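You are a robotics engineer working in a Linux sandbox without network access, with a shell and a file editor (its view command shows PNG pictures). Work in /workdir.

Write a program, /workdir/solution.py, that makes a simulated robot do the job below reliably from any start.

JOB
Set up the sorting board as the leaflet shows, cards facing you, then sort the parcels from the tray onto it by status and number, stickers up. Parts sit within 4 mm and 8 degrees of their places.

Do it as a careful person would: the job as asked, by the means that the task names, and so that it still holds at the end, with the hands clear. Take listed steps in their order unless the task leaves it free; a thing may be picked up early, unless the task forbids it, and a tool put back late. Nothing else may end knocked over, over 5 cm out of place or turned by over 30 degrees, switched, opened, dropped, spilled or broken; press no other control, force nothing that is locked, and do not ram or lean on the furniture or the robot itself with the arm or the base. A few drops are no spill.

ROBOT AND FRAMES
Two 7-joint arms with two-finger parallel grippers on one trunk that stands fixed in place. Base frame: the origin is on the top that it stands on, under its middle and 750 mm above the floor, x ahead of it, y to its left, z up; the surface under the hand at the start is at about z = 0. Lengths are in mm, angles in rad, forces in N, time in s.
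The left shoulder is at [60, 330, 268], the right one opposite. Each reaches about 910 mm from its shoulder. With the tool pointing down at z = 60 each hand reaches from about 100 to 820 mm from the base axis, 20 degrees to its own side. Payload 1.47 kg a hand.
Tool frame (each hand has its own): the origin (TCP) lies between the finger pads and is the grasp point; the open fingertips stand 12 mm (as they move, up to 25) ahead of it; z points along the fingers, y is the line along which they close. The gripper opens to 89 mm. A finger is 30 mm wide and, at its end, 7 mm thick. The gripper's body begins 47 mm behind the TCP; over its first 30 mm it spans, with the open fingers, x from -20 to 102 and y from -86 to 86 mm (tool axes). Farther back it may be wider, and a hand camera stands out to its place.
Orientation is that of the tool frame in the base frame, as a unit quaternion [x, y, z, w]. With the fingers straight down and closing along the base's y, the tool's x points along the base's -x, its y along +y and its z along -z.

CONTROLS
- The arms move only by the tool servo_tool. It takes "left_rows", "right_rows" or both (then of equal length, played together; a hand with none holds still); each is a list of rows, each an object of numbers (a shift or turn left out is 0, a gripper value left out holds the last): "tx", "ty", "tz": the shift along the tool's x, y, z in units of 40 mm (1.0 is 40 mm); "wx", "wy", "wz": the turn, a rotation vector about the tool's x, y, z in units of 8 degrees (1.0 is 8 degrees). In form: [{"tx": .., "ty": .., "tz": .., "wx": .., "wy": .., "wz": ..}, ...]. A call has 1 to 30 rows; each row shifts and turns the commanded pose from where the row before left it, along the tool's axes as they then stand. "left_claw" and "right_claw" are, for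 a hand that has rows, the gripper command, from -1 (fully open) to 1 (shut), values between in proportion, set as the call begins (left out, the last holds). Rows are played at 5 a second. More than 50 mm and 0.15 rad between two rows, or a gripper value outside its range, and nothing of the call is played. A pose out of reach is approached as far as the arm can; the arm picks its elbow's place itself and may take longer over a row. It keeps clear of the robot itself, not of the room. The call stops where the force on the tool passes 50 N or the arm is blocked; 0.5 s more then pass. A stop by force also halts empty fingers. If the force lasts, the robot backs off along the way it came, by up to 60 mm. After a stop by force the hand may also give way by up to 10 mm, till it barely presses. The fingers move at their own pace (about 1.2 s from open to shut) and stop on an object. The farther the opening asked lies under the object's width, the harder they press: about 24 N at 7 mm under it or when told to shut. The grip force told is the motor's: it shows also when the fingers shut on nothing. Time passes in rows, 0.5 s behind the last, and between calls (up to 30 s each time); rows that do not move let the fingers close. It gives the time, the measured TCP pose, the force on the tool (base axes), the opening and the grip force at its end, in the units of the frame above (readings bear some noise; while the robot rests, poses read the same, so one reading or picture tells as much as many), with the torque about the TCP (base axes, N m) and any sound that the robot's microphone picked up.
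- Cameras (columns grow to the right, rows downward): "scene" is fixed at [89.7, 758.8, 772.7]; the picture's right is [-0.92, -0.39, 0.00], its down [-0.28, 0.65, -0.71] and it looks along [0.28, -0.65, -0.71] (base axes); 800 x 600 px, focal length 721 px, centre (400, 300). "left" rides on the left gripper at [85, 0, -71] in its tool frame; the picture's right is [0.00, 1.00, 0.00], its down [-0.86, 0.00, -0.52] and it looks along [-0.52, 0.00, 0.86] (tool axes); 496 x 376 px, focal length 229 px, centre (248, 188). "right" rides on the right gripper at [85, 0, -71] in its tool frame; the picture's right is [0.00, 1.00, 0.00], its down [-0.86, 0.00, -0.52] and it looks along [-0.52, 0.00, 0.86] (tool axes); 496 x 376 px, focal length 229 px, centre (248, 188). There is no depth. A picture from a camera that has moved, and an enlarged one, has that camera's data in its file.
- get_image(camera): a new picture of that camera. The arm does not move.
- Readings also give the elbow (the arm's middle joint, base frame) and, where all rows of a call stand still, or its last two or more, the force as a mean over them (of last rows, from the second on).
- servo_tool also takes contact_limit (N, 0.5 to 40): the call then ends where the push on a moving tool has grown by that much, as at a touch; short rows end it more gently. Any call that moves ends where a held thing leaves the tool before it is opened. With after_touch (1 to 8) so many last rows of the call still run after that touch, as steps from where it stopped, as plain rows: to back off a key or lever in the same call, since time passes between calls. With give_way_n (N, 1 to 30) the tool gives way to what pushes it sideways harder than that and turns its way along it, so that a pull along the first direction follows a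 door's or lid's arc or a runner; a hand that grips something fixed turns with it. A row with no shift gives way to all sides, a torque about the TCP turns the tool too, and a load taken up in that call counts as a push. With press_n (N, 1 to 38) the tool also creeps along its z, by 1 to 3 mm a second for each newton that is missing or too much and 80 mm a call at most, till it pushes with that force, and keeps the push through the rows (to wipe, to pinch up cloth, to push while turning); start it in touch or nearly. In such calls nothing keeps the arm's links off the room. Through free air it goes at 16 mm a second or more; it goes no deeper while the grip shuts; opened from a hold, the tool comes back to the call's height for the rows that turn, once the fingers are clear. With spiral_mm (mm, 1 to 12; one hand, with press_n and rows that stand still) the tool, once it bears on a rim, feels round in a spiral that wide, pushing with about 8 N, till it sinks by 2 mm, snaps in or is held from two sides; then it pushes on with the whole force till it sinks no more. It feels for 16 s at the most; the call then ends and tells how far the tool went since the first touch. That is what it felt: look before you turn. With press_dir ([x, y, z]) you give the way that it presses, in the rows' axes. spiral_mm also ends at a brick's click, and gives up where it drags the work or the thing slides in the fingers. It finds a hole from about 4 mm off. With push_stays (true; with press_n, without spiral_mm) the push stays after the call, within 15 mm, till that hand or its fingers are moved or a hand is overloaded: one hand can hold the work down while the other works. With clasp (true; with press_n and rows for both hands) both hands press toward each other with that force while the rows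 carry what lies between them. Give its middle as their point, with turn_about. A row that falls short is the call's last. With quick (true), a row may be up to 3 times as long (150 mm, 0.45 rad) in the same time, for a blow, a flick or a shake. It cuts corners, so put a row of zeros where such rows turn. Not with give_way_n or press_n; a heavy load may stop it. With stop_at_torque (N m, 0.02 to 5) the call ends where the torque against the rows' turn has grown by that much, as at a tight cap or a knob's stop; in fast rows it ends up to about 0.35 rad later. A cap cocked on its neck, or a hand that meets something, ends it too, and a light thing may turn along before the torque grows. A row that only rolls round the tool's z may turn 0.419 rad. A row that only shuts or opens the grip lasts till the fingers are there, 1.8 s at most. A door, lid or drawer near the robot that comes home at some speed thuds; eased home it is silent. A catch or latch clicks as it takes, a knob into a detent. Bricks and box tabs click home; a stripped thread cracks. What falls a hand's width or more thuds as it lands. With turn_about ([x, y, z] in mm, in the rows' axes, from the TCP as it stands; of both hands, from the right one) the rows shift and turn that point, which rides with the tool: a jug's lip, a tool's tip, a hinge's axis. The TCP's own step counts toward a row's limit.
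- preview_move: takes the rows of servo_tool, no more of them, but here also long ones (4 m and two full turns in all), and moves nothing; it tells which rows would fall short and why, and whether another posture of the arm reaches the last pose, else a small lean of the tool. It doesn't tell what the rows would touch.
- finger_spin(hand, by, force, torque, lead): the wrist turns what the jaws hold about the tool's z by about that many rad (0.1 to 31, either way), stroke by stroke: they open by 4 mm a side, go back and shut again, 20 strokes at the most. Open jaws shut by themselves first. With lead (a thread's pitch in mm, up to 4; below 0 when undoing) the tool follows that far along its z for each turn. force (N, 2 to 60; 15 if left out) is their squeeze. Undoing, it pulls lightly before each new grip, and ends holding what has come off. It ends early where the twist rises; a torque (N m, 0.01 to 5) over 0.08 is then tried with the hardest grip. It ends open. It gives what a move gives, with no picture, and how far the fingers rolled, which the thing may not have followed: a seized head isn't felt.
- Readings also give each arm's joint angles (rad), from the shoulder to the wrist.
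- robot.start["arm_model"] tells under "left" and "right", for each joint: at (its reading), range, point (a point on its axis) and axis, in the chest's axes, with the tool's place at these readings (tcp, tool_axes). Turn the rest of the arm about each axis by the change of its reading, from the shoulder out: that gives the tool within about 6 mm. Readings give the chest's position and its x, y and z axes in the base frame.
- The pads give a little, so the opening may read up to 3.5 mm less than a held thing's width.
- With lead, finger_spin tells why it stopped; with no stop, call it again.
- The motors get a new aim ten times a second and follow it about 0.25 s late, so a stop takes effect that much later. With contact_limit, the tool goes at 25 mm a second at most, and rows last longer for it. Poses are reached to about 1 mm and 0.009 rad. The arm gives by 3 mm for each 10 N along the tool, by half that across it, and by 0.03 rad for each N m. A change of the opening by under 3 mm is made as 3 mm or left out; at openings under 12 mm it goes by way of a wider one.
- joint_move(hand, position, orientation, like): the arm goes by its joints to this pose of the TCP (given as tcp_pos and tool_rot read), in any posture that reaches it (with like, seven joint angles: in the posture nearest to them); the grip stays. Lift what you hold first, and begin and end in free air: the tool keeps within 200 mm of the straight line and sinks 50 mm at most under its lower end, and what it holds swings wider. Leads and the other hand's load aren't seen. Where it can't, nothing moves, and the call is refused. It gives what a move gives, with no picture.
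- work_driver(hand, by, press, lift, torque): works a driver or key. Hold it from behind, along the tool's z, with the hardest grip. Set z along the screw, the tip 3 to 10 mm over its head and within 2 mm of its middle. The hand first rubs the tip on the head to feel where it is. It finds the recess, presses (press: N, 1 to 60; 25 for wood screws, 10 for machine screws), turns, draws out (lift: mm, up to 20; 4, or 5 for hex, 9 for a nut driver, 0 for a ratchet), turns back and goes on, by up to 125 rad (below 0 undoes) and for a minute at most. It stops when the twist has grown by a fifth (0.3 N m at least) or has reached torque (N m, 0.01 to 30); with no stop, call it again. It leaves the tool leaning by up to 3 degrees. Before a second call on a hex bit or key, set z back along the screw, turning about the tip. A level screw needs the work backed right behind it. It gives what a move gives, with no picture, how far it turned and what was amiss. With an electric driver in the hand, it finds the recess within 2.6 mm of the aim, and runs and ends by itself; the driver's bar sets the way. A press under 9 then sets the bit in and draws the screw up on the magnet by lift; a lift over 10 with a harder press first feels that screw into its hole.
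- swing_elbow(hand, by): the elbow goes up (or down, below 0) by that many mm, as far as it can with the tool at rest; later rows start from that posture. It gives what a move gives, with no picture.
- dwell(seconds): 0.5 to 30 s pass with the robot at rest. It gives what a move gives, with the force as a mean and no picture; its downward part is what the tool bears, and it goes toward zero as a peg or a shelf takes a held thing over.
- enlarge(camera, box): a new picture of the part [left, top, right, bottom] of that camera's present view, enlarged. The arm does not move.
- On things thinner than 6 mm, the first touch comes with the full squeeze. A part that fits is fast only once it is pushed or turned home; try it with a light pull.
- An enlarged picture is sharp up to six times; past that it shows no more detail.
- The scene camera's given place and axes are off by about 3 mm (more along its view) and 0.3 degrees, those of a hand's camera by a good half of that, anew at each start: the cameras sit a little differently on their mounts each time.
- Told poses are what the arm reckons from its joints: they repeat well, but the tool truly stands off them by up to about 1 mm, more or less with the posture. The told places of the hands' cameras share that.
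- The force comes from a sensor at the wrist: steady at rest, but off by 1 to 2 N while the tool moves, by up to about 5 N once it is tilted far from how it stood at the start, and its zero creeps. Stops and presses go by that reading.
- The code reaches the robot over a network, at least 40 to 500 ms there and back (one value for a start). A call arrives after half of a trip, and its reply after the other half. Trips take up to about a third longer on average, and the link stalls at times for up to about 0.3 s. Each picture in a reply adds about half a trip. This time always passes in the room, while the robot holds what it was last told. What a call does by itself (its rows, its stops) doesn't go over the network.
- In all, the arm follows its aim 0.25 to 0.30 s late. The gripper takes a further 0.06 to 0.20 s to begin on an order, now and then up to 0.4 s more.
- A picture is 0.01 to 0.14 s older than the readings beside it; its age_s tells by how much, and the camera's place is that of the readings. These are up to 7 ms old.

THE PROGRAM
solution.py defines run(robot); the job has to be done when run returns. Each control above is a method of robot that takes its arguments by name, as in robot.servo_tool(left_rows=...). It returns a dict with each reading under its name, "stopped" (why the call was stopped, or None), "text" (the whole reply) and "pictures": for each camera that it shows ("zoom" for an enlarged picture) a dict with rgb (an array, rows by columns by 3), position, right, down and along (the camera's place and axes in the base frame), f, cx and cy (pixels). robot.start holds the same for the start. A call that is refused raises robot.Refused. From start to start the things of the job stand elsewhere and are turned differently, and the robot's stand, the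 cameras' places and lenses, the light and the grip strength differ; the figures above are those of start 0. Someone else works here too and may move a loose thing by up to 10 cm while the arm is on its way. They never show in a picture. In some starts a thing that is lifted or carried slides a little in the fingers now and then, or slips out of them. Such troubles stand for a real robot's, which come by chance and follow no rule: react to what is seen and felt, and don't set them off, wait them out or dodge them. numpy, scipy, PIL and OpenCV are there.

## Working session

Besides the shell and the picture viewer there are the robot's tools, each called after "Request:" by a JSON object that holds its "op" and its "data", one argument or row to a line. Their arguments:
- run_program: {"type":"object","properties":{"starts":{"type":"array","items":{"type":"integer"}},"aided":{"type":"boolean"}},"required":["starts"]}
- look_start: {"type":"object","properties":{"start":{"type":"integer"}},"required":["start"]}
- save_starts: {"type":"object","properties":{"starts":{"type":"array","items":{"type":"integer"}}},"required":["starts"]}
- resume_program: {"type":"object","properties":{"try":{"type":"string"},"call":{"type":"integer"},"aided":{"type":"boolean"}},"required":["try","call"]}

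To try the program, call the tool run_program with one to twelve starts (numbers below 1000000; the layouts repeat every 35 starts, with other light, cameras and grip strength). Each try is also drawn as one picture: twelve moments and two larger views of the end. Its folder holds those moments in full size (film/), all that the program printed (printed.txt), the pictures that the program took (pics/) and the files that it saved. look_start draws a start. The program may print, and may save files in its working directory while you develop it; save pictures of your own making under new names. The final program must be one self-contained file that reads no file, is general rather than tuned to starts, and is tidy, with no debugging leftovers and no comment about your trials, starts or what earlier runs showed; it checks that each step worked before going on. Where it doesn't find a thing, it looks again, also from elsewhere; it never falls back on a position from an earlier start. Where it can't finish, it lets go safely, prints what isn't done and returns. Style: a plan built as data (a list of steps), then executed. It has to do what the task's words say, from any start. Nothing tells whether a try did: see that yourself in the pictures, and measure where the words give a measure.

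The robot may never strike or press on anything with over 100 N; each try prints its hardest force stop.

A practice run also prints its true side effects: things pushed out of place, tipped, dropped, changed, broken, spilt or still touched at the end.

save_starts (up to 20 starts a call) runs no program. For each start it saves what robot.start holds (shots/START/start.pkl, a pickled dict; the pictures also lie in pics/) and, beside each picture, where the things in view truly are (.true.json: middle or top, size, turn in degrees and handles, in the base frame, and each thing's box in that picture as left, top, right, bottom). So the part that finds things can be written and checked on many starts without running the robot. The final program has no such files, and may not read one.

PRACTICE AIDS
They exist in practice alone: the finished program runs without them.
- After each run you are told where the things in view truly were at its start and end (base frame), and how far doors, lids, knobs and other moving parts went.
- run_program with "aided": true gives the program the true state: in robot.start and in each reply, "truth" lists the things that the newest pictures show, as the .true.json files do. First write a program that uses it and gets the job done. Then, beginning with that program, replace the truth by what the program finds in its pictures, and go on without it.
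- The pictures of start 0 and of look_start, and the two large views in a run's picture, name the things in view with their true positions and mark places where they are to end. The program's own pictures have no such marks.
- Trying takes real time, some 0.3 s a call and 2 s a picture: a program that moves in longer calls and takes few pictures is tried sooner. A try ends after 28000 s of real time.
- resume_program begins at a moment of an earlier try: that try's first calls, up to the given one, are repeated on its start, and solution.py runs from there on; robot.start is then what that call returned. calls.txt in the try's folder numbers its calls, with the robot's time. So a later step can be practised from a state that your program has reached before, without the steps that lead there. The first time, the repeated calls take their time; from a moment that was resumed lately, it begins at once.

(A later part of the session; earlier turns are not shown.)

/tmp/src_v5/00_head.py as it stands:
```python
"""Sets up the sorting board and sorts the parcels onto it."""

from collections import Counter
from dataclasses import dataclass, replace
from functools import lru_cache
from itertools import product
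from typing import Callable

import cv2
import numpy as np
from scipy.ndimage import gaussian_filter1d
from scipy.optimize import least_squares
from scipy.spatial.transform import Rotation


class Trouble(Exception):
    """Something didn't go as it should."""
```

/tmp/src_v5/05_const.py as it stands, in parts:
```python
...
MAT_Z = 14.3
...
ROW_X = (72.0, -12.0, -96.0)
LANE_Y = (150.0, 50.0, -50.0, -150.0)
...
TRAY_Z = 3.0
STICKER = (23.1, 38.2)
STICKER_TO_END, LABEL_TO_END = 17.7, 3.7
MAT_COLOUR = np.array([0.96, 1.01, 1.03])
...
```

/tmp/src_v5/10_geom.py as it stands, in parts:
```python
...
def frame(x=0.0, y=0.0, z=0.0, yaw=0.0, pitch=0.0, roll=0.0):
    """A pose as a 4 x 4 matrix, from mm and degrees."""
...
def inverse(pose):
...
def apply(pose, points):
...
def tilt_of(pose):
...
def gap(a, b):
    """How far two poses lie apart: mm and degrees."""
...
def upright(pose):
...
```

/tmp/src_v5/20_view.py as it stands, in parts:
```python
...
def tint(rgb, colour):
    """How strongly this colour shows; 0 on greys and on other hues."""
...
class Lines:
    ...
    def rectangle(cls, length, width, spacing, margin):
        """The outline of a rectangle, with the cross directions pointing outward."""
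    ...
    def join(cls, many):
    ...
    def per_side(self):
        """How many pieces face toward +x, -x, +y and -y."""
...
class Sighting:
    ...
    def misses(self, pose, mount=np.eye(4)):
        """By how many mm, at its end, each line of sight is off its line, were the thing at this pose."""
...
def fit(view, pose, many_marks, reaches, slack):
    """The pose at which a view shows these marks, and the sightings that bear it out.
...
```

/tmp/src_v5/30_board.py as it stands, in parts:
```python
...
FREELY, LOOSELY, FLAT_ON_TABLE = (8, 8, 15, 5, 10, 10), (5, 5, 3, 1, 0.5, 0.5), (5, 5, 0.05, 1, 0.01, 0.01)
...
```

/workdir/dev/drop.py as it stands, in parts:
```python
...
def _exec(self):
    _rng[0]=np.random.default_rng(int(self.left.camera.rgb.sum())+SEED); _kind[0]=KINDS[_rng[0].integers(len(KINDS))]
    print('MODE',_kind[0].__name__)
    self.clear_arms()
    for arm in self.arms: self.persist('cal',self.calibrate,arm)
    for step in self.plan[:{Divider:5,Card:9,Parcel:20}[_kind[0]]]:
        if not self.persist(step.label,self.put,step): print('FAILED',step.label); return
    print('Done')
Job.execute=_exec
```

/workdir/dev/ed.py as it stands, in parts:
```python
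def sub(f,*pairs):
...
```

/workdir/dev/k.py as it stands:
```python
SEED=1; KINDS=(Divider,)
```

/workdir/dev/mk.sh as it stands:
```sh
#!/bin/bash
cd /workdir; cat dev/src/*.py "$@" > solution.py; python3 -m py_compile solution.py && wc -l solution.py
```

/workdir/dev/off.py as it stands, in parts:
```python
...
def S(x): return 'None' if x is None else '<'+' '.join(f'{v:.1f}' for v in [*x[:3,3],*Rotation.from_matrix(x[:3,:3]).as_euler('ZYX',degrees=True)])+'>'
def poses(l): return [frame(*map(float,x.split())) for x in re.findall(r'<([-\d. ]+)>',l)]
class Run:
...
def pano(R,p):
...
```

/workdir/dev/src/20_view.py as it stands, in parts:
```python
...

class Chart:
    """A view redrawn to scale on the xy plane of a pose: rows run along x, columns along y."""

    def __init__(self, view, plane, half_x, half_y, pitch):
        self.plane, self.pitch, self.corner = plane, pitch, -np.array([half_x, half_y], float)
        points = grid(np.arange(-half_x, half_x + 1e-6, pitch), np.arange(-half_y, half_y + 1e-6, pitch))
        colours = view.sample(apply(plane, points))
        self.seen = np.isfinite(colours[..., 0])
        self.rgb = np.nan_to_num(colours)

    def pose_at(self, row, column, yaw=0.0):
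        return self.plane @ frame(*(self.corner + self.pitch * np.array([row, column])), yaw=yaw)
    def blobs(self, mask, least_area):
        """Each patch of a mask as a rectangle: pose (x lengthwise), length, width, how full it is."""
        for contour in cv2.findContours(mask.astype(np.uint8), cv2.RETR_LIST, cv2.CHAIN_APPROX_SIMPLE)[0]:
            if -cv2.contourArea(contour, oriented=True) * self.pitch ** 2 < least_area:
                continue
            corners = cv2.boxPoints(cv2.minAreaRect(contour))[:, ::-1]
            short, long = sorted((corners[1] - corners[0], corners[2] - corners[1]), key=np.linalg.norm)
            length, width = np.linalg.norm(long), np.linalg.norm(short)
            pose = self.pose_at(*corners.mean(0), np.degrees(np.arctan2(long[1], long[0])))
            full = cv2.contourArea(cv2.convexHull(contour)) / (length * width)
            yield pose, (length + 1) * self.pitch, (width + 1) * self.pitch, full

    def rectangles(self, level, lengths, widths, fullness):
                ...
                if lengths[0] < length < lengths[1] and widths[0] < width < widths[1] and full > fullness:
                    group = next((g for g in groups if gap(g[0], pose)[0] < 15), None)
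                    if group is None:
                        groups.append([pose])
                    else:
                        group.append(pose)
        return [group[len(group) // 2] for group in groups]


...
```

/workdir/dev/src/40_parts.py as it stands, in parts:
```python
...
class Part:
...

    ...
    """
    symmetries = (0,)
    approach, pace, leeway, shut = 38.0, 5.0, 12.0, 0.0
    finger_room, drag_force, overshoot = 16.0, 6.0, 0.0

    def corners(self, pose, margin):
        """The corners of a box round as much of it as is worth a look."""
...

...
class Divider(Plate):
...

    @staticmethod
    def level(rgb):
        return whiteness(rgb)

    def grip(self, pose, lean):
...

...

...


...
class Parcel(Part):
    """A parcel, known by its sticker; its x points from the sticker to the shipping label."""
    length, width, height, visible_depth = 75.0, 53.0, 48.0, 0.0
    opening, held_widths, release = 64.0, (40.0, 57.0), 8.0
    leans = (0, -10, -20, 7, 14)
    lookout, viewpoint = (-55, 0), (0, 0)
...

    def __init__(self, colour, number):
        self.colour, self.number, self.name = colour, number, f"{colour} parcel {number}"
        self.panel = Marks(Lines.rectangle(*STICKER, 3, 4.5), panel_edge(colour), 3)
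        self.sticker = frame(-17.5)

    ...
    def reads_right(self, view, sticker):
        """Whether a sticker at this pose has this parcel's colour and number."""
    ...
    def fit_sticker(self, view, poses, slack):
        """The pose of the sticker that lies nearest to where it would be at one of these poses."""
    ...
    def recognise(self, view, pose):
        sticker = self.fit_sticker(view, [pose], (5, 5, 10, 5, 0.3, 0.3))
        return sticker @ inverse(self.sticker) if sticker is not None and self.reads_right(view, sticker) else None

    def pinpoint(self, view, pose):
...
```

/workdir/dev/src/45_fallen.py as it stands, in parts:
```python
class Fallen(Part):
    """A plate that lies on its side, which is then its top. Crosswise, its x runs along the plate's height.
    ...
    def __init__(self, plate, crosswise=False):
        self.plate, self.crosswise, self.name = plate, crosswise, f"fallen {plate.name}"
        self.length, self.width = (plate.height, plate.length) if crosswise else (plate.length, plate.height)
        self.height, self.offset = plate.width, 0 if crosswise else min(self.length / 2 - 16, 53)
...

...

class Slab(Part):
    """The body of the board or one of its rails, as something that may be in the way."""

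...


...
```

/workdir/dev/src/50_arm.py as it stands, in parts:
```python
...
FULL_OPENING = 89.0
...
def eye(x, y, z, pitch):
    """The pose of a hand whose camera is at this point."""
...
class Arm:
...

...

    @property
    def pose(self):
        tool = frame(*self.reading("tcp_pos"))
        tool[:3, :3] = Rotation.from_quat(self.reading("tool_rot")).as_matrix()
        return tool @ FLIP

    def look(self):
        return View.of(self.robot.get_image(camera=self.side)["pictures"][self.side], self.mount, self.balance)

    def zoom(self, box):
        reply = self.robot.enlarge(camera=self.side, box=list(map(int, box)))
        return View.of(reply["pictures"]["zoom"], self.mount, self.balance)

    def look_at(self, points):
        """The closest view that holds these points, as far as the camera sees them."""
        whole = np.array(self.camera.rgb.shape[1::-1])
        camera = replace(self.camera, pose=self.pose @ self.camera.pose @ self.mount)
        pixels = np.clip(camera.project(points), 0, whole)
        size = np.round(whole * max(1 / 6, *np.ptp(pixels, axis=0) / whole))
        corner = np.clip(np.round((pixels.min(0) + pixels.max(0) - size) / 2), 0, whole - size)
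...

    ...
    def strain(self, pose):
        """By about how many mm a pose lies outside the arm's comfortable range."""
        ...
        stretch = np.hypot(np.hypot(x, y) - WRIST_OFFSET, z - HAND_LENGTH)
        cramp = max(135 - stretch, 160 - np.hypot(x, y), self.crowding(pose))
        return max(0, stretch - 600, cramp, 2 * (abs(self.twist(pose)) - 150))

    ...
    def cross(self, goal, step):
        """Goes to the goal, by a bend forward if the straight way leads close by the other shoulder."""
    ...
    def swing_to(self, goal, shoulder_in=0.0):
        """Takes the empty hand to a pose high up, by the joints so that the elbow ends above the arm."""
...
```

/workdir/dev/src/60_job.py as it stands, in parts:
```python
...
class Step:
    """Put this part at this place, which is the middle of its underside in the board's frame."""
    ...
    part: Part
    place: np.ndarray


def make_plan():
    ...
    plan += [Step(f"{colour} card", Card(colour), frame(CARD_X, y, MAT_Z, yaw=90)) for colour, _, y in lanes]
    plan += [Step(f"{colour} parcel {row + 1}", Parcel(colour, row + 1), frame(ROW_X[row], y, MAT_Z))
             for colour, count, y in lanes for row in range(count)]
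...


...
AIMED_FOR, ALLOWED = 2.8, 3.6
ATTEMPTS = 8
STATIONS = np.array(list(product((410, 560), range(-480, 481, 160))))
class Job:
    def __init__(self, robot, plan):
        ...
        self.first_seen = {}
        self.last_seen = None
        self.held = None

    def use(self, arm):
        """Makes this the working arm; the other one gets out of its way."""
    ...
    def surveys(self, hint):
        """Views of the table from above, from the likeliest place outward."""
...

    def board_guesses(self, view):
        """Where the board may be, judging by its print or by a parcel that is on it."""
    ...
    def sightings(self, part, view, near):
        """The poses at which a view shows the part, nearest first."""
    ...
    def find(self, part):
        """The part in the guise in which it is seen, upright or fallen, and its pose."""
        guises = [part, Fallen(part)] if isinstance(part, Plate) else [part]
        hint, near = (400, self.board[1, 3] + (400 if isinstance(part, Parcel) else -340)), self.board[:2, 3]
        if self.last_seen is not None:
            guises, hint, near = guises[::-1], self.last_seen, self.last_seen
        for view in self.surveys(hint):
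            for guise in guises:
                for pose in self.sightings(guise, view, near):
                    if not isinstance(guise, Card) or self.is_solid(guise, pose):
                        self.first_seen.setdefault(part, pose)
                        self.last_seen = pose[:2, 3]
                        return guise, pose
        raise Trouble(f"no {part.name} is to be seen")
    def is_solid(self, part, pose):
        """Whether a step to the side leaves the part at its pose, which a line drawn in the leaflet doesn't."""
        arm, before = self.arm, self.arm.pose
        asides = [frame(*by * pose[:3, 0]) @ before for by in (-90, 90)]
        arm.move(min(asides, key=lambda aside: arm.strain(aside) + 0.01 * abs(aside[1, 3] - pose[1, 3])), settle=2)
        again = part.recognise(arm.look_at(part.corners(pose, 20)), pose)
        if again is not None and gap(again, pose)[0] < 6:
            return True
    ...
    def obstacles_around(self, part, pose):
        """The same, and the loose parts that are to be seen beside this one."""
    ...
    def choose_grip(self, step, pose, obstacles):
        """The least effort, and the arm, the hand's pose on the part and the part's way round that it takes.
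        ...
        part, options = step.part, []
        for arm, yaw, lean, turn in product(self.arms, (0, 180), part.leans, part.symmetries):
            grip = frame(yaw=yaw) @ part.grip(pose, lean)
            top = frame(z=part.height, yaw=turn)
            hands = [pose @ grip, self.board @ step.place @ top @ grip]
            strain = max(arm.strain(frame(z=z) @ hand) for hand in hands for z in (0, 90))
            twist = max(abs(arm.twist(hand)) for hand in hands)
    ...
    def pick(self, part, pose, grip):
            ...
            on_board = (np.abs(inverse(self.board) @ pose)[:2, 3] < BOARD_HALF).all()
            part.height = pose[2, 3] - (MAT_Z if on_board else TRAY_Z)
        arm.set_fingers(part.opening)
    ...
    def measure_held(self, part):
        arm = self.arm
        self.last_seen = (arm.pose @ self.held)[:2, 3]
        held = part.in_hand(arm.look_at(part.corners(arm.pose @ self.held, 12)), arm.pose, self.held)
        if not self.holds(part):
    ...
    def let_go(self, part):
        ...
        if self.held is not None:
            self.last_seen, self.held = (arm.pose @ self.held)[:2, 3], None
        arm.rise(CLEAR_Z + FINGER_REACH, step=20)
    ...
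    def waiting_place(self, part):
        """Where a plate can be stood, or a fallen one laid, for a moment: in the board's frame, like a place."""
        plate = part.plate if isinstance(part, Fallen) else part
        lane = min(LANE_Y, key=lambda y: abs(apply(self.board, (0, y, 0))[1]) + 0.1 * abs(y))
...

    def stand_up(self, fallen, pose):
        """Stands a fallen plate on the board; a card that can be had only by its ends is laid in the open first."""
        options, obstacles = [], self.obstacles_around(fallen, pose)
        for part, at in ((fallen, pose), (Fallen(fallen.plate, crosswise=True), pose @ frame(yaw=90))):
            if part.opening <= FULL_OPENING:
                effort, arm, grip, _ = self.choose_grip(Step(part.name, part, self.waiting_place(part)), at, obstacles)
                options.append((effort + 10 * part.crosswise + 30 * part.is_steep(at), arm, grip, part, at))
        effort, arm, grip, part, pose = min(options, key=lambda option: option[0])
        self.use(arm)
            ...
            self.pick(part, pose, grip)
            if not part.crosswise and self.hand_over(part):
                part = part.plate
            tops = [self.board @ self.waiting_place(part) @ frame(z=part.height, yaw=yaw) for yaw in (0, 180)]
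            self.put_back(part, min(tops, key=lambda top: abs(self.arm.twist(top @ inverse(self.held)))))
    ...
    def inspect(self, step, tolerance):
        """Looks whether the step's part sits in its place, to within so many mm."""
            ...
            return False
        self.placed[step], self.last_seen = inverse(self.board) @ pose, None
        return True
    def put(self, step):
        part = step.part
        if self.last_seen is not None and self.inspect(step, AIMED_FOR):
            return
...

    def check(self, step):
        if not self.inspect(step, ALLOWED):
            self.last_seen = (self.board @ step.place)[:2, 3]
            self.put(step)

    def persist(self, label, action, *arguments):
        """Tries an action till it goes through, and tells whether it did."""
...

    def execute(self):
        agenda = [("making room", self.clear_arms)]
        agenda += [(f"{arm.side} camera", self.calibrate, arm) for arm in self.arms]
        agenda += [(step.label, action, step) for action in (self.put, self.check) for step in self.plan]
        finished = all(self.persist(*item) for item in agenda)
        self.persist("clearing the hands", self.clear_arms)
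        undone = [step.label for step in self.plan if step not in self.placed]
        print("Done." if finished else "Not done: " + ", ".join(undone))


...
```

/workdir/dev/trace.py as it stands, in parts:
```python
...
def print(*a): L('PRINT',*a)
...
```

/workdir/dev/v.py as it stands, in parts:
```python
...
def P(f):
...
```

```bash
cd /workdir/dev; rm -rf /tmp/src_v6; cp -r src /tmp/src_v6; python3 - <<'E'
from ed import sub
sub('00_head.py','from itertools import product','from itertools import chain, islice, product')
sub('05_const.py','STICKER = (23.1, 38.2)\n','STICKER, STICKER_PANEL = (27.7, 42.8), (23.1, 38.2)\n')
sub('50_arm.py','135 - stretch','140 - stretch')
sub('20_view.py','''

class Chart:
''','''
    def patches(self, level):
        """The corners, in pixels, of the four-sided patches in which a level stands above its surroundings."""
        level = np.log(cv2.GaussianBlur(level, (0, 0), 0.7) + 12)
        groups = []
        for threshold in np.arange(level.min() + 0.3, level.max(), 0.1):
            for hull in map(cv2.convexHull, outlines(level > threshold, 120)):
                moments = cv2.moments(hull)
                skew = np.linalg.cholesky([[moments["mu20"], moments["mu11"]], [moments["mu11"], moments["mu02"]]])
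                square = (hull[:, 0] @ inverse(skew).T * 1000).astype(np.float32)
                corners = cv2.boxPoints(cv2.minAreaRect(square)) @ skew.T / 1000 + 0.5
                if moments["m00"] > 0.87 * cv2.contourArea(corners.astype(np.float32)):
                    gather(groups, corners, lambda other: np.abs(np.sort(other, 0) - np.sort(corners, 0)).max() < 6)
        return [group[len(group) // 2] for group in groups if len(group) > 1]

    def poses_of(self, corners, size):
        """Every pose at which a rectangle of this size would show its upper side with these corners."""
        model = np.array([(-1, -1, 0), (-1, 1, 0), (1, 1, 0), (1, -1, 0)]) * (*size, 0) / 2
        for first in range(4):
            rays = (np.roll(corners, first, axis=0) - self.centre) / self.f
            _, turns, shifts, _ = cv2.solvePnPGeneric(model, rays, np.eye(3), None, flags=cv2.SOLVEPNP_IPPE)
            for turn, shift in zip(turns, shifts):
                pose = frame(*shift.ravel())
                pose[:3, :3] = cv2.Rodrigues(turn)[0]
                yield self.pose @ pose


def outlines(mask, least_area):
    contours = cv2.findContours(mask.astype(np.uint8), cv2.RETR_LIST, cv2.CHAIN_APPROX_SIMPLE)[0]
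    return [contour for contour in contours if -cv2.contourArea(contour, oriented=True) >= least_area]


def gather(groups, item, is_like):
    """Adds an item to the first group whose first member it is like, or else to a new group."""
    group = next((group for group in groups if is_like(group[0])), None)
    if group is None:
        groups.append([item])
    else:
        group.append(item)


class Chart:
''','''        for contour in cv2.findContours(mask.astype(np.uint8), cv2.RETR_LIST, cv2.CHAIN_APPROX_SIMPLE)[0]:
            if -cv2.contourArea(contour, oriented=True) * self.pitch ** 2 < least_area:
                continue
''','''        for contour in outlines(mask, least_area / self.pitch ** 2):
''','''                    group = next((g for g in groups if gap(g[0], pose)[0] < 15), None)
                    if group is None:
                        groups.append([pose])
                    else:
                        group.append(pose)
''','''                    gather(groups, pose, lambda other: gap(other, pose)[0] < 15)
''')
sub('40_parts.py','''    symmetries = (0,)
    approach,''','''    symmetries, headings, changes_hands = (0,), (0, 180), False
    approach,''','''    def corners(self, pose, margin):''','''    @property
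    def at_rest(self):
        """Its pose above the place on which it is set down."""
        return frame(z=self.height)

    def corners(self, pose, margin):''','Lines.rectangle(*STICKER, 3','Lines.rectangle(*STICKER_PANEL, 3',
'75.0, 53.0, 48.0, 0.0','75.0, 53.0, 50.0, 0.0','(0, -10, -20, 7, 14)','(0, -10, -20, 7, 14, 18)',
'''        return sticker @ inverse(self.sticker) if sticker is not None and self.reads_right(view, sticker) else None
''','''        if sticker is None or tilt_of(sticker) > 12 or not self.reads_right(view, sticker):
            return None
        return sticker @ inverse(self.sticker)
''')
sub('45_fallen.py','''        self.plate, self.crosswise, self.name = plate, crosswise, f"fallen {plate.name}"
''','''        self.plate, self.changes_hands, self.name = plate, not crosswise, f"fallen {plate.name}"
''','''    @staticmethod
    def is_steep(pose):
        return abs(pose[2, 1]) > 0.45 or tilt_of(pose) > 35
''','''    def holds(self, pose):
        """The ways to take it, each as a part with its pose and with how awkward it is."""
        for part, at, awkward in ((self, pose, 0), (Fallen(self.plate, crosswise=True), pose @ frame(yaw=90), 10)):
            if part.opening <= FULL_OPENING:
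                yield part, at, awkward + 30 * (abs(at[2, 1]) > 0.45 or tilt_of(at) > 35)
''','''class Slab(Part):''','''class Tumbled(Part):
    """A parcel that lies aslant, on its side or on its end.

    Its frame is that of a box round it, in which the parcel is turned as given.
    """
    symmetries, headings, leans = (0, 180), (0,), (0,)
    held_widths, release, finger_room = (40.0, 82.0), 12.0, 6.0
    lean_to_take, lean_to_set_down = 18.0, 47.0

    def __init__(self, parcel, turned=frame()):
        self.parcel, self.name = parcel, f"tumbled {parcel.name}"
        self.size = np.array([parcel.length, parcel.width, parcel.height])
        self.length, self.width, self.height = np.abs(turned[:3, :3]) @ self.size
        self.inside = frame(*-turned[:3, 3] - (0, 0, self.height / 2)) @ turned @ frame(z=parcel.height / 2)
        self.tilt = np.degrees(np.arctan2(turned[0, 2], turned[2, 2]))
        self.lean = np.clip(self.tilt - self.lean_to_set_down, 0, self.lean_to_take)
        self.visible_depth, self.opening = self.height, min(self.width + 12, FULL_OPENING)

    @property
    def at_rest(self):
        """It is set down so nearly upright that it settles that way."""
        turn = frame(pitch=-min(self.tilt, self.lean + self.lean_to_set_down))
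        length, _, height = np.abs((turn @ self.inside)[:3, :3]) @ self.size
        return frame(min((90 - length) / 2, 14 * (turn @ self.inside)[0, 2]), 0, height / 2) @ turn @ frame(z=self.height / 2)

    def grip(self, pose, lean):
        to_surface = 0.5 / (np.abs(self.inside[2, :3]) / self.size).max()
        return frame(z=to_surface - self.height / 2 - 10, pitch=self.lean)

    def holds(self, pose):
        """The ways to take it, by its ends or by its sides, with the box's x toward where the sticker faces."""
        for across in pose[:3, :2].T:
            x, y, z = across * np.copysign(1, np.cross(pose[:3, 2], across)[2])
            slope = np.degrees(np.arcsin(z))
            box = frame(yaw=np.degrees(np.arctan2(-x, y)), roll=np.clip(slope, -15, 15))
            part = Tumbled(self.parcel, inverse(box) @ pose)
            yield part, pose @ inverse(part.inside), (slope / 8) ** 2

    def stickers(self, view):
        """For each patch of the parcel's colour, the poses that a sticker would have to have to look like it."""
        for corners in view.patches(tint(view.rgb, self.parcel.colour)):
            yield [pose for pose in view.poses_of(corners, STICKER) if -40 < pose[2, 3] < 150 and tilt_of(pose) < 115]

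    def spot(self, view):
        return [frame(*poses[0][:3, 3]) for poses in self.stickers(view) if poses]

    def recognise(self, view, pose):
        """Of the poses at which the sticker reads right, takes the one that its panel fits best."""
        parcel, fits = self.parcel, []
        for guess in chain(*self.stickers(view)):
            if parcel.reads_right(view, guess):
                sticker, (sighting,) = fit(view, guess, [parcel.panel], (3, 1.5, 1.0), FREELY)
                if (sighting.lines.per_side() >= 0.5 * parcel.panel.lines.per_side()).all():
                    fits.append((np.exp(-(sighting.misses(sticker) / 0.2) ** 2).sum(), sticker))
        return max(fits, key=lambda fitted: fitted[0])[1] @ inverse(parcel.sticker) if fits else None

    def pinpoint(self, view, pose):
        """Where something hides the sticker from here, the fingers have to feel their way."""
        sticker = self.parcel.fit_sticker(view, [pose @ self.inside], (5, 5, 5, 2, 0.3, 0.3))
        return pose if sticker is None else sticker @ inverse(self.inside @ self.parcel.sticker)

    def in_hand(self, view, hand, held):
        return held


class Slab(Part):''')
sub('60_job.py','''    place: np.ndarray
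''','''    place: np.ndarray
    can_wait: bool = False
''','frame(ROW_X[row], y, MAT_Z))','frame(ROW_X[row], y, MAT_Z), can_wait=True)',
'ATTEMPTS = 8','ATTEMPTS, ROUNDS = 8, 3',
'''        self.last_seen = None
        self.held = None
''','''        self.last_seen = {}
        self.step = None
        self.held = None
''','''    def board_guesses(self, view):''','''    def side_views(self, spot):
        """Slanting views of the surroundings of a spot, from all sides that an arm gets to."""
        for yaw in (90, 270, 0, 45, 315, 135, 225, 180):
            x, y, _ = apply(frame(yaw=yaw), (250, 0, 0))
            hand = eye(spot[0] + x, spot[1] + y, 400, x / 16 - 22)
            arm = min(self.arms, key=lambda arm: arm.strain(hand) + (arm is not self.arm))
            if arm.strain(hand) < 1 and hand[0, 3] > 150 and abs(hand[1, 3] - self.board[1, 3]) < 620:
                self.use(arm)
                arm.swing_to(hand)
                yield arm.look_at(apply(frame(*spot, 30), list(product((-110, 110), (-130, 130), [0]))))

    def board_guesses(self, view):''',
'''        """The part in the guise in which it is seen, upright or fallen, and its pose."""
        guises = [part, Fallen(part)] if isinstance(part, Plate) else [part]
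        hint, near = (400, self.board[1, 3] + (400 if isinstance(part, Parcel) else -340)), self.board[:2, 3]
        if self.last_seen is not None:
            guises, hint, near = guises[::-1], self.last_seen, self.last_seen
        for view in self.surveys(hint):
            for guise in guises:
                for pose in self.sightings(guise, view, near):
                    if not isinstance(guise, Card) or self.is_solid(guise, pose):
                        self.first_seen.setdefault(part, pose)
                        self.last_seen = pose[:2, 3]
''','''        """The part in the guise in which it is seen, upright or not, and its pose."""
        lost, is_parcel = self.step in self.last_seen, isinstance(part, Parcel)
        near = self.last_seen.get(self.step, self.board[:2, 3])
        views = self.surveys(near if lost else (400, near[1] + (400 if is_parcel else -340)))
        guises = [part, Tumbled(part) if is_parcel else Fallen(part)]
        if lost and is_parcel:
            views = chain(islice(views, 1), self.side_views(near), views)
        elif lost:
            guises.reverse()
        for view in views:
            for guise in guises:
                doubtful = isinstance(guise, (Card, Tumbled)) or lost and is_parcel
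                for pose in self.sightings(guise, view, near):
                    if not doubtful or self.is_solid(guise, pose):
                        self.first_seen.setdefault(part, pose)
                        self.last_seen[self.step] = pose[:2, 3]
''','''        """Whether a step to the side leaves the part at its pose, which a line drawn in the leaflet doesn't."""''',
'''        """Whether a step to the side leaves the part at its pose; a drawing in the leaflet or a misread tilt moves."""''',
'frame(*by * pose[:3, 0]) @ before','frame(*by * upright(pose)[:3, 0]) @ before',
'gap(again, pose)[0] < 6:','np.less(gap(again, pose), (7, 9)).all():',
'product(self.arms, (0, 180), part.leans','product(self.arms, part.headings, part.leans',
'''            top = frame(z=part.height, yaw=turn)
            hands = [pose @ grip, self.board @ step.place @ top @ grip]
''','''            hands = [pose @ grip, self.board @ step.place @ frame(yaw=turn) @ part.at_rest @ grip]
''','part.height = pose[2, 3] - (MAT_Z if on_board else TRAY_Z)','part.height = min(part.height, pose[2, 3] - (MAT_Z if on_board else TRAY_Z))',
'        self.last_seen = (arm.pose @ self.held)[:2, 3]\n','        self.last_seen[self.step] = (arm.pose @ self.held)[:2, 3]\n',
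'self.last_seen, self.held = (arm','self.last_seen[self.step], self.held = (arm',
'''        """Where a plate can be stood, or a fallen one laid, for a moment: in the board's frame, like a place."""
''','''        """Where a part can be stood, or a fallen plate laid, for a moment: in the board's frame, like a place."""
        if isinstance(part, Tumbled):
            return frame((ROW_X[1] + ROW_X[2]) / 2, LANE_Y[-1], MAT_Z, yaw=90)
''','''    def stand_up(self, fallen, pose):
        """Stands a fallen plate on the board; a card that can be had only by its ends is laid in the open first."""
        options, obstacles = [], self.obstacles_around(fallen, pose)
        for part, at in ((fallen, pose), (Fallen(fallen.plate, crosswise=True), pose @ frame(yaw=90))):
            if part.opening <= FULL_OPENING:
                effort, arm, grip, _ = self.choose_grip(Step(part.name, part, self.waiting_place(part)), at, obstacles)
                options.append((effort + 10 * part.crosswise + 30 * part.is_steep(at), arm, grip, part, at))
''','''    def stand_up(self, lying, pose):
        """Sets a part upright on the board; a card that can be had only by its ends is laid in the open first."""
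        options, obstacles = [], self.obstacles_around(lying, pose)
        for part, at, awkward in lying.holds(pose):
            effort, arm, grip, _ = self.choose_grip(Step(part.name, part, self.waiting_place(part)), at, obstacles)
            options.append((effort + awkward, arm, grip, part, at))
''','if not part.crosswise and self','if part.changes_hands and self',
'@ frame(z=part.height, yaw=yaw) for yaw in (0, 180)]','@ frame(yaw=yaw) @ part.at_rest for yaw in (0, 180)]',
'self.placed[step], self.last_seen = inverse(self.board) @ pose, None','self.placed[step] = inverse(self.board) @ pose',
'''        part = step.part
        if self.last_seen is not None and self.inspect''','''        self.step, part = step, step.part
        if step in self.last_seen and self.inspect''',
'''    def check(self, step):
        if not self.inspect(step, ALLOWED):
            self.last_seen = (self.board @ step.place)[:2, 3]
            self.put(step)

''','',
'''    def execute(self):
        agenda = [("making room", self.clear_arms)]
        agenda += [(f"{arm.side} camera", self.calibrate, arm) for arm in self.arms]
        agenda += [(step.label, action, step) for action in (self.put, self.check) for step in self.plan]
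        finished = all(self.persist(*item) for item in agenda)
        self.persist("clearing the hands", self.clear_arms)
        undone = [step.label for step in self.plan if step not in self.placed]
        print("Done." if finished else "Not done: " + ", ".join(undone))
''','''    @property
    def undone(self):
        return [step for step in self.plan if step not in self.placed]

    def work_through(self):
        """Takes the open steps in order, then checks all that is on the board; tells whether it got that far."""
        if not all(self.persist(step.label, self.put, step) or step.can_wait for step in self.undone):
            return False
        return all(self.persist(step.label, self.inspect, step, ALLOWED) for step in list(self.placed))

    def execute(self):
        preparations = [("making room", self.clear_arms)]
        preparations += [(f"{arm.side} camera", self.calibrate, arm) for arm in self.arms]
        going = all(self.persist(*item) for item in preparations)
        for _ in range(ROUNDS):
            going = going and self.undone and self.work_through()
        self.persist("clearing the hands", self.clear_arms)
        print("Not done: " + ", ".join(step.label for step in self.undone) if self.undone else "Done.")
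''')
E
cat > t2.py <<'E'
from off import *
R=Run('041_start172'); P=Parcel('yellow',2); P.height=37; T=Tumbled(P)
ps=[p for p in range(159,204) if abs(R.view(p).f/R.view(159).f-1)<.01 and R.view(p).centre[1]>300]
for p in ps:
    v=pano(R,p); t=time.time(); sp=T.spot(v)
    print(p,np.round(v.origin),round(time.time()-t,2),[np.round(s[:3,3]).tolist() for s in sp],S(T.recognise(v,None)))
v=R.view(204)
for g in chain(*T.stickers(v)):
    if P.reads_right(v,g):
        s,(si,)=fit(v,g,[P.panel],(3,1.5,1),FREELY); print(S(g),S(s),si.lines.per_side(),np.std(si.misses(s)))
pose=T.recognise(v,None); print(S(pose),S(pose@frame(z=-18)))
for part,at,a in T.holds(pose): print(S(at),a,part.length,part.width,part.height,part.tilt,S(at@part.grip(at,0)),S(part.at_rest@part.inside),S(part.at_rest@part.grip(at,0)))
E
python3 t2.py
```

```text
159 [410. 174. 481.] 0.09 [[260.0, 234.0, 115.0], [408.0, 52.0, 68.0]] None
161 [410. 222. 481.] 0.06 [[408.0, 55.0, 71.0], [202.0, 176.0, -22.0], [265.0, 237.0, 125.0]] None
163 [410.  62. 481.] 0.04 [[408.0, 49.0, 65.0]] None
165 [560. 222. 480.] 0.06 [[691.0, 56.0, 81.0], [200.0, 179.0, 10.0], [411.0, 53.0, 68.0]] None
167 [561.  63. 481.] 0.06 [[409.0, 49.0, 63.0]] None
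169 [412. 381. 480.] 0.06 [[214.0, 156.0, 5.0], [256.0, 247.0, 102.0]] <263.3 240.4 75.9 1.5 4.0 -49.4>
171 [562. 381. 481.] 0.05 [[255.0, 244.0, 90.0]] <267.8 243.2 82.8 2.4 5.2 -51.2>
173 [410. -97. 481.] 0.05 [[562.0, 80.0, 72.0], [408.0, 47.0, 62.0]] None
175 [560. -98. 480.] 0.07 [[405.0, 50.0, 52.0]] None
177 [ 410. -257.  480.] 0.03 [] None
179 [ 560. -258.  480.] 0.04 [[588.0, -64.0, 25.0]] None
181 [ 411. -417.  479.] 0.04 [[582.0, -220.0, 11.0]] None
183 [ 559. -417.  479.] 0.04 [[606.0, -245.0, 110.0]] None
185 [ 411. -577.  480.] 0.04 [] None
187 [ 560. -577.  479.] 0.04 [] None
189 [342.  52. 399.] 0.04 [[490.0, -155.0, -23.0], [226.0, 192.0, 34.0], [406.0, 50.0, 61.0]] None
192 [410. 173. 481.] 0.04 [[231.0, 184.0, 49.0], [263.0, 234.0, 120.0], [408.0, 53.0, 70.0]] None
194 [410. 223. 481.] 0.07 [[213.0, 178.0, 2.0], [265.0, 237.0, 126.0], [408.0, 53.0, 69.0], [484.0, 83.0, 144.0]] None
196 [410.  64. 481.] 0.06 [[256.0, 229.0, 105.0], [408.0, 49.0, 68.0]] None
198 [561. 225. 480.] 0.06 [[705.0, 39.0, 39.0], [409.0, 50.0, 61.0]] None
200 [560.  64. 481.] 0.06 [[683.0, 108.0, 106.0], [407.0, 48.0, 57.0]] None
202 [411. 385. 481.] 0.05 [[219.0, 161.0, 17.0], [256.0, 247.0, 102.0]] <263.9 241.0 77.5 2.0 3.8 -50.2>
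<247.7 240.6 81.3 -11.4 35.5 9.0> <245.3 238.8 76.3 -11.3 37.0 7.8> [10 10  5  5] 0.19984476955322691
<247.7 241.5 81.3 0.7 5.6 -51.2> <245.8 239.9 77.5 2.2 4.2 -50.2> [10 10  5  5] 0.017315735104613424
<263.3 240.6 76.2 2.2 4.2 -50.2> <263.0 226.8 64.7 2.2 4.2 -50.2>
<265.3 226.5 96.5 92.2 0.0 4.2> 0.2790696091283501 62.36499680492792 75.00000000000003 64.39896468518664 50.157251869845545 <264.3 226.5 83.2 92.5 3.1 4.2> <-0.0 0.0 37.0 -90.0 -0.0 0.0> <-14.5 0.0 30.6 0.0 -47.0 0.0>
<261.8 235.1 97.0 7.3 0.0 -15.0> 39.01706270926108 78.74544306241513 69.42311228540746 67.53896318742797 8.011788071537373 <262.5 229.7 76.7 7.3 0.0 -15.0> <0.0 10.5 47.2 -3.8 -2.6 -34.6> <-1.8 0.0 44.6 0.0 -8.0 0.0>
```

```bash
cd /workdir/dev; python3 - <<'E'
s=open('drop.py').read()
s=s.replace("""    for step in self.plan[:{Divider:5,Card:9,Parcel:20}[_kind[0]]]:
        if not self.persist(step.label,self.put,step): print('FAILED',step.label); return
""","""    for step in {Divider:self.plan[:5],Card:self.plan[:9],Parcel:self.plan[:5]+self.plan[9:]}[_kind[0]]:
        if not self.persist(step.label,self.put,step):
            print('FAILED',step.label)
            if not step.can_wait: return
""")
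s+='''
_fi=Job.find; _misses=Counter()
def _find(self,part):
    if _misses[part]>=1 and isinstance(part,Parcel): raise Trouble('skip')
    try: return _fi(self,part)
    except Trouble as t:
        _misses[part]+='to be seen' in str(t); raise
Job.find=_find
_pu=Job.put
def _put(self,step):
    if _misses[step.part]>=1 and step.can_wait: raise Trouble('skip')
    _pu(self,step)
Job.put=_put
'''
open('drop.py','w').write(s)
E
echo 'SEED=1; KINDS=(Parcel,)' > k.py; cd ..; dev/mk.sh dev/trace.py dev/drop.py dev/k.py
```

```text
1566 solution.py
```

Request:
{"op": "run_program", "data": {
  "starts": [0,1,2,3,7,27],
  "aided": true
}}

```text
start 0: the program ran to its end; ended at 1867 s after 1167 calls; force stops 0; side effects: none; picture: runs/042_start0/film.png
truly, at the start (base frame, mm): sorting board middle [324.0, -96.0, 16.0], turned -91.0 degrees; short divider middle [330.0, -378.0, 31.0], turned -88.0 degrees; short divider middle [332.0, -412.0, 31.0], turned -88.0 degrees; short divider middle [333.0, -446.0, 31.0], turned -88.0 degrees; short divider middle [335.0, -480.0, 31.0], turned -88.0 degrees; short divider middle [336.0, -514.0, 31.0], turned -88.0 degrees; lane card middle [540.0, -481.0, 43.0], turned -88.0 degrees; lane card middle [498.0, -395.0, 43.0], turned -88.0 degrees; lane card middle [536.0, -393.0, 43.0], turned -88.0 degrees; lane card middle [502.0, -483.0, 43.0], turned -88.0 degrees; small parcel middle [461.0, 193.0, 25.0], turned -91.0 degrees; small parcel middle [249.0, 349.0, 22.0], turned -86.0 degrees; small parcel middle [249.0, 193.0, 28.0], turned -91.0 degrees; small parcel middle [461.0, 271.0, 25.0], turned -94.0 degrees; small parcel middle [461.0, 427.0, 21.0], turned -93.0 degrees; small parcel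 middle [355.0, 349.0, 27.0], turned -88.0 degrees
truly, at the end (base frame, mm): sorting board middle [324.0, -96.0, 16.0], turned -91.0 degrees; short divider middle [317.0, 104.0, 37.0], turned -91.0 degrees; short divider middle [314.0, 3.0, 37.0], turned -91.0 degrees; short divider middle [312.0, -96.0, 37.0], turned -91.0 degrees; short divider middle [310.0, -196.0, 37.0], turned -91.0 degrees; short divider middle [307.0, -296.0, 37.0], turned -92.0 degrees; lane card middle [540.0, -481.0, 43.0], turned -88.0 degrees; lane card middle [498.0, -395.0, 43.0], turned -88.0 degrees; lane card middle [536.0, -393.0, 43.0], turned -88.0 degrees; lane card middle [502.0, -483.0, 43.0], turned -88.0 degrees; small parcel middle [440.0, 178.0, 29.0], turned -76.0 degrees; small parcel middle [316.0, 53.0, 32.0], turned -92.0 degrees; small parcel middle [231.0, 189.0, 29.0], turned -103.0 degrees; small parcel middle [395.0, -48.0, 35.0], turned -90.0 degrees; small parcel middle [314.0, -47.0, 31.0], turned -91.0 degrees; small parcel middle [346.0, 361.0, 30.0], turned -103.0 degrees

start 1: the program ran to its end; ended at 2953 s after 1873 calls; force stops 0; side effects: none; picture: runs/042_start1/film.png
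truly, at the start (base frame, mm): sorting board middle [356.0, -2.0, 16.0], turned -91.0 degrees; short divider middle [350.0, -270.0, 31.0], turned -90.0 degrees; short divider middle [350.0, -304.0, 31.0], turned -90.0 degrees; short divider middle [350.0, -338.0, 31.0], turned -90.0 degrees; short divider middle [350.0, -372.0, 31.0], turned -90.0 degrees; short divider middle [351.0, -406.0, 31.0], turned -90.0 degrees; lane card middle [555.0, -382.0, 43.0], turned -90.0 degrees; lane card middle [517.0, -294.0, 43.0], turned -90.0 degrees; lane card middle [555.0, -294.0, 43.0], turned -90.0 degrees; lane card middle [517.0, -382.0, 43.0], turned -90.0 degrees; small parcel middle [461.0, 293.0, 25.0], turned -91.0 degrees; small parcel middle [249.0, 449.0, 22.0], turned -86.0 degrees; small parcel middle [249.0, 293.0, 28.0], turned -91.0 degrees; small parcel middle [461.0, 371.0, 25.0], turned -94.0 degrees; small parcel middle [461.0, 527.0, 21.0], turned -93.0 degrees; small parcel middle [355.0, 449.0, 27.0], turned -88.0 degrees
truly, at the end (base frame, mm): sorting board middle [356.0, -2.0, 16.0], turned -91.0 degrees; short divider middle [358.0, 12.0, 46.0], turned -87.0 degrees; short divider middle [345.0, 99.0, 37.0], turned -91.0 degrees; short divider middle [343.0, -2.0, 37.0], turned -91.0 degrees; short divider middle [342.0, -102.0, 37.0], turned -91.0 degrees; short divider middle [340.0, -202.0, 37.0], turned -91.0 degrees; lane card middle [555.0, -381.0, 43.0], turned -90.0 degrees; lane card middle [517.0, -294.0, 43.0], turned -90.0 degrees; lane card middle [555.0, -293.0, 43.0], turned -90.0 degrees; lane card middle [517.0, -382.0, 43.0], turned -90.0 degrees; small parcel middle [395.0, 157.0, 39.0], turned 167.0 degrees; small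 parcel middle [286.0, 235.0, 31.0], turned 90.0 degrees; small parcel middle [156.0, 159.0, 34.0], turned -92.0 degrees; small parcel middle [430.0, 49.0, 35.0], turned -91.0 degrees; small parcel middle [390.0, 284.0, 52.0], turned -91.0 degrees; small parcel middle [300.0, -150.0, 37.0], turned 175.0 degrees

start 2: the program ran to its end; ended at 2632 s after 1628 calls; force stops 0; side effects: none; picture: runs/042_start2/film.png
truly, at the start (base frame, mm): sorting board middle [276.0, -1.0, 16.0], turned -93.0 degrees; short divider middle [313.0, -275.0, 31.0], turned -88.0 degrees; short divider middle [314.0, -309.0, 31.0], turned -88.0 degrees; short divider middle [315.0, -343.0, 31.0], turned -88.0 degrees; short divider middle [316.0, -377.0, 31.0], turned -88.0 degrees; short divider middle [318.0, -411.0, 31.0], turned -88.0 degrees; lane card middle [522.0, -379.0, 43.0], turned -88.0 degrees; lane card middle [480.0, -293.0, 43.0], turned -88.0 degrees; lane card middle [518.0, -292.0, 43.0], turned -88.0 degrees; lane card middle [484.0, -381.0, 43.0], turned -88.0 degrees; small parcel middle [461.0, 293.0, 25.0], turned -91.0 degrees; small parcel middle [249.0, 449.0, 22.0], turned -86.0 degrees; small parcel middle [249.0, 293.0, 28.0], turned -91.0 degrees; small parcel middle [468.0, 365.0, 25.0], turned 85.0 degrees; small parcel middle [461.0, 527.0, 21.0], turned -93.0 degrees; small parcel middle [355.0, 449.0, 27.0], turned -88.0 degrees
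truly, at the end (base frame, mm): sorting board middle [276.0, -1.0, 16.0], turned -93.0 degrees; short divider middle [274.0, 185.0, 46.0], turned -99.0 degrees; short divider middle [270.0, 99.0, 37.0], turned -93.0 degrees; short divider middle [264.0, 0.0, 37.0], turned -93.0 degrees; short divider middle [258.0, -99.0, 37.0], turned -93.0 degrees; short divider middle [255.0, -199.0, 37.0], turned -93.0 degrees; lane card middle [522.0, -378.0, 43.0], turned -88.0 degrees; lane card middle [480.0, -291.0, 43.0], turned -88.0 degrees; lane card middle [518.0, -290.0, 43.0], turned -88.0 degrees; lane card middle [484.0, -379.0, 43.0], turned -88.0 degrees; small parcel middle [339.0, 132.0, 39.0], turned -177.0 degrees; small parcel middle [350.0, 33.0, 40.0], turned -177.0 degrees; small parcel middle [267.0, 49.0, 31.0], turned -93.0 degrees; small parcel middle [158.0, 48.0, 49.0], turned 177.0 degrees; small parcel middle [351.0, -60.0, 34.0], turned -92.0 degrees; small parcel middle [178.0, -47.0, 36.0], turned -93.0 degrees

start 3: the program ran to its end; ended at 2781 s after 1837 calls; force stops 0; side effects: none; picture: runs/042_start3/film.png
truly, at the start (base frame, mm): sorting board middle [317.0, 1.0, 16.0], turned -89.0 degrees; short divider middle [337.0, -264.0, 31.0], turned -88.0 degrees; short divider middle [339.0, -298.0, 31.0], turned -88.0 degrees; short divider middle [340.0, -332.0, 31.0], turned -88.0 degrees; short divider middle [342.0, -365.0, 31.0], turned -88.0 degrees; short divider middle [343.0, -399.0, 31.0], turned -88.0 degrees; lane card middle [547.0, -367.0, 43.0], turned -88.0 degrees; lane card middle [505.0, -281.0, 43.0], turned -88.0 degrees; lane card middle [543.0, -279.0, 43.0], turned -88.0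 degrees; lane card middle [509.0, -368.0, 43.0], turned -88.0 degrees; small parcel middle [461.0, 293.0, 25.0], turned -91.0 degrees; small parcel middle [249.0, 449.0, 22.0], turned -86.0 degrees; small parcel middle [249.0, 293.0, 28.0], turned -91.0 degrees; small parcel middle [461.0, 371.0, 25.0], turned -94.0 degrees; small parcel middle [461.0, 527.0, 21.0], turned -93.0 degrees; small parcel middle [355.0, 449.0, 27.0], turned -88.0 degrees
truly, at the end (base frame, mm): sorting board middle [317.0, 1.0, 16.0], turned -89.0 degrees; short divider middle [296.0, 236.0, 14.0], turned -89.0 degrees; short divider middle [302.0, 101.0, 37.0], turned -89.0 degrees; short divider middle [307.0, -2.0, 46.0], turned -89.0 degrees; short divider middle [307.0, -100.0, 37.0], turned -89.0 degrees; short divider middle [309.0, -200.0, 37.0], turned -89.0 degrees; lane card middle [547.0, -367.0, 43.0], turned -88.0 degrees; lane card middle [505.0, -281.0, 43.0], turned -88.0 degrees; lane card middle [543.0, -279.0, 43.0], turned -88.0 degrees; lane card middle [509.0, -368.0, 43.0], turned -88.0 degrees; small parcel middle [374.0, 150.0, 39.0], turned -141.0 degrees; small parcel middle [256.0, 175.0, 32.0], turned -87.0 degrees; small parcel middle [272.0, -153.0, 38.0], turned 1.0 degrees; small parcel middle [433.0, 321.0, 30.0], turned -3.0 degrees; small parcel middle [438.0, 504.0, 28.0], turned -3.0 degrees; small parcel middle [221.0, 47.0, 37.0], turned -88.0 degrees

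start 7: the program ran to its end; ended at 1973 s after 1404 calls; force stops 0; side effects: none; picture: runs/042_start7/film.png
truly, at the start (base frame, mm): sorting board middle [336.0, -187.0, 16.0], turned -90.0 degrees; short divider middle [264.0, -475.0, 31.0], turned -87.0 degrees; short divider middle [266.0, -509.0, 31.0], turned -87.0 degrees; short divider middle [268.0, -543.0, 31.0], turned -87.0 degrees; short divider middle [270.0, -577.0, 31.0], turned -87.0 degrees; short divider middle [272.0, -611.0, 31.0], turned -87.0 degrees; lane card middle [476.0, -574.0, 43.0], turned -87.0 degrees; lane card middle [432.0, -489.0, 43.0], turned -87.0 degrees; lane card middle [470.0, -486.0, 43.0], turned -87.0 degrees; lane card middle [438.0, -577.0, 43.0], turned -87.0 degrees; small parcel middle [461.0, 93.0, 25.0], turned -91.0 degrees; small parcel middle [249.0, 93.0, 28.0], turned -91.0 degrees; small parcel middle [461.0, 171.0, 25.0], turned -94.0 degrees; small parcel middle [461.0, 327.0, 21.0], turned -93.0 degrees; small parcel middle [355.0, 249.0, 27.0], turned -88.0 degrees; small parcel middle [355.0, 171.0, 24.0], turned -91.0 degrees
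truly, at the end (base frame, mm): sorting board middle [336.0, -187.0, 16.0], turned -90.0 degrees; short divider middle [323.0, 13.0, 37.0], turned -90.0 degrees; short divider middle [321.0, -88.0, 37.0], turned -90.0 degrees; short divider middle [324.0, -187.0, 37.0], turned -90.0 degrees; short divider middle [324.0, -287.0, 37.0], turned -90.0 degrees; short divider middle [322.0, -387.0, 37.0], turned -90.0 degrees; lane card middle [475.0, -571.0, 43.0], turned -86.0 degrees; lane card middle [432.0, -486.0, 43.0], turned -86.0 degrees; lane card middle [470.0, -484.0, 43.0], turned -86.0 degrees; lane card middle [437.0, -573.0, 43.0], turned -86.0 degrees; small parcel middle [447.0, 106.0, 29.0], turned -78.0 degrees; small parcel middle [323.0, -36.0, 32.0], turned -90.0 degrees; small parcel middle [220.0, 98.0, 36.0], turned 92.0 degrees; small parcel middle [483.0, 166.0, 25.0], turned -94.0 degrees; small parcel middle [325.0, -138.0, 31.0], turned -90.0 degrees; small parcel middle [225.0, -145.0, 47.0], turned -179.0 degrees

start 27: the program ran to its end; ended at 2875 s after 1522 calls; force stops 0; side effects: none; picture: runs/042_start27/film.png
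truly, at the start (base frame, mm): sorting board middle [324.0, 55.0, 16.0], turned -91.0 degrees; short divider middle [292.0, -209.0, 31.0], turned -89.0 degrees; short divider middle [292.0, -243.0, 31.0], turned -89.0 degrees; short divider middle [293.0, -277.0, 31.0], turned -89.0 degrees; short divider middle [293.0, -311.0, 31.0], turned -89.0 degrees; short divider middle [294.0, -345.0, 31.0], turned -89.0 degrees; lane card middle [498.0, -317.0, 43.0], turned -89.0 degrees; lane card middle [459.0, -230.0, 43.0], turned -89.0 degrees; lane card middle [497.0, -229.0, 43.0], turned -89.0 degrees; lane card middle [460.0, -318.0, 43.0], turned -89.0 degrees; small parcel middle [411.0, 343.0, 25.0], turned -91.0 degrees; small parcel middle [199.0, 499.0, 22.0], turned -86.0 degrees; small parcel middle [199.0, 343.0, 28.0], turned -91.0 degrees; small parcel middle [411.0, 421.0, 25.0], turned -94.0 degrees; small parcel middle [411.0, 577.0, 21.0], turned -93.0 degrees; small parcel middle [305.0, 499.0, 27.0], turned -88.0 degrees
truly, at the end (base frame, mm): sorting board middle [324.0, 55.0, 16.0], turned -91.0 degrees; short divider middle [315.0, 254.0, 37.0], turned -91.0 degrees; short divider middle [314.0, 155.0, 37.0], turned -91.0 degrees; short divider middle [311.0, 55.0, 37.0], turned -91.0 degrees; short divider middle [311.0, -45.0, 37.0], turned -91.0 degrees; short divider middle [308.0, -144.0, 37.0], turned -91.0 degrees; lane card middle [498.0, -317.0, 43.0], turned -89.0 degrees; lane card middle [459.0, -230.0, 43.0], turned -89.0 degrees; lane card middle [497.0, -229.0, 43.0], turned -89.0 degrees; lane card middle [460.0, -318.0, 43.0], turned -89.0 degrees; small parcel middle [400.0, 201.0, 35.0], turned -91.0 degrees; small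 parcel middle [200.0, 350.0, 28.0], turned -85.0 degrees; small parcel middle [398.0, 103.0, 35.0], turned -89.0 degrees; small parcel middle [314.0, 105.0, 31.0], turned -90.0 degrees; small parcel middle [234.0, 182.0, 40.0], turned -175.0 degrees; small parcel middle [395.0, 4.0, 34.0], turned -91.0 degrees
```

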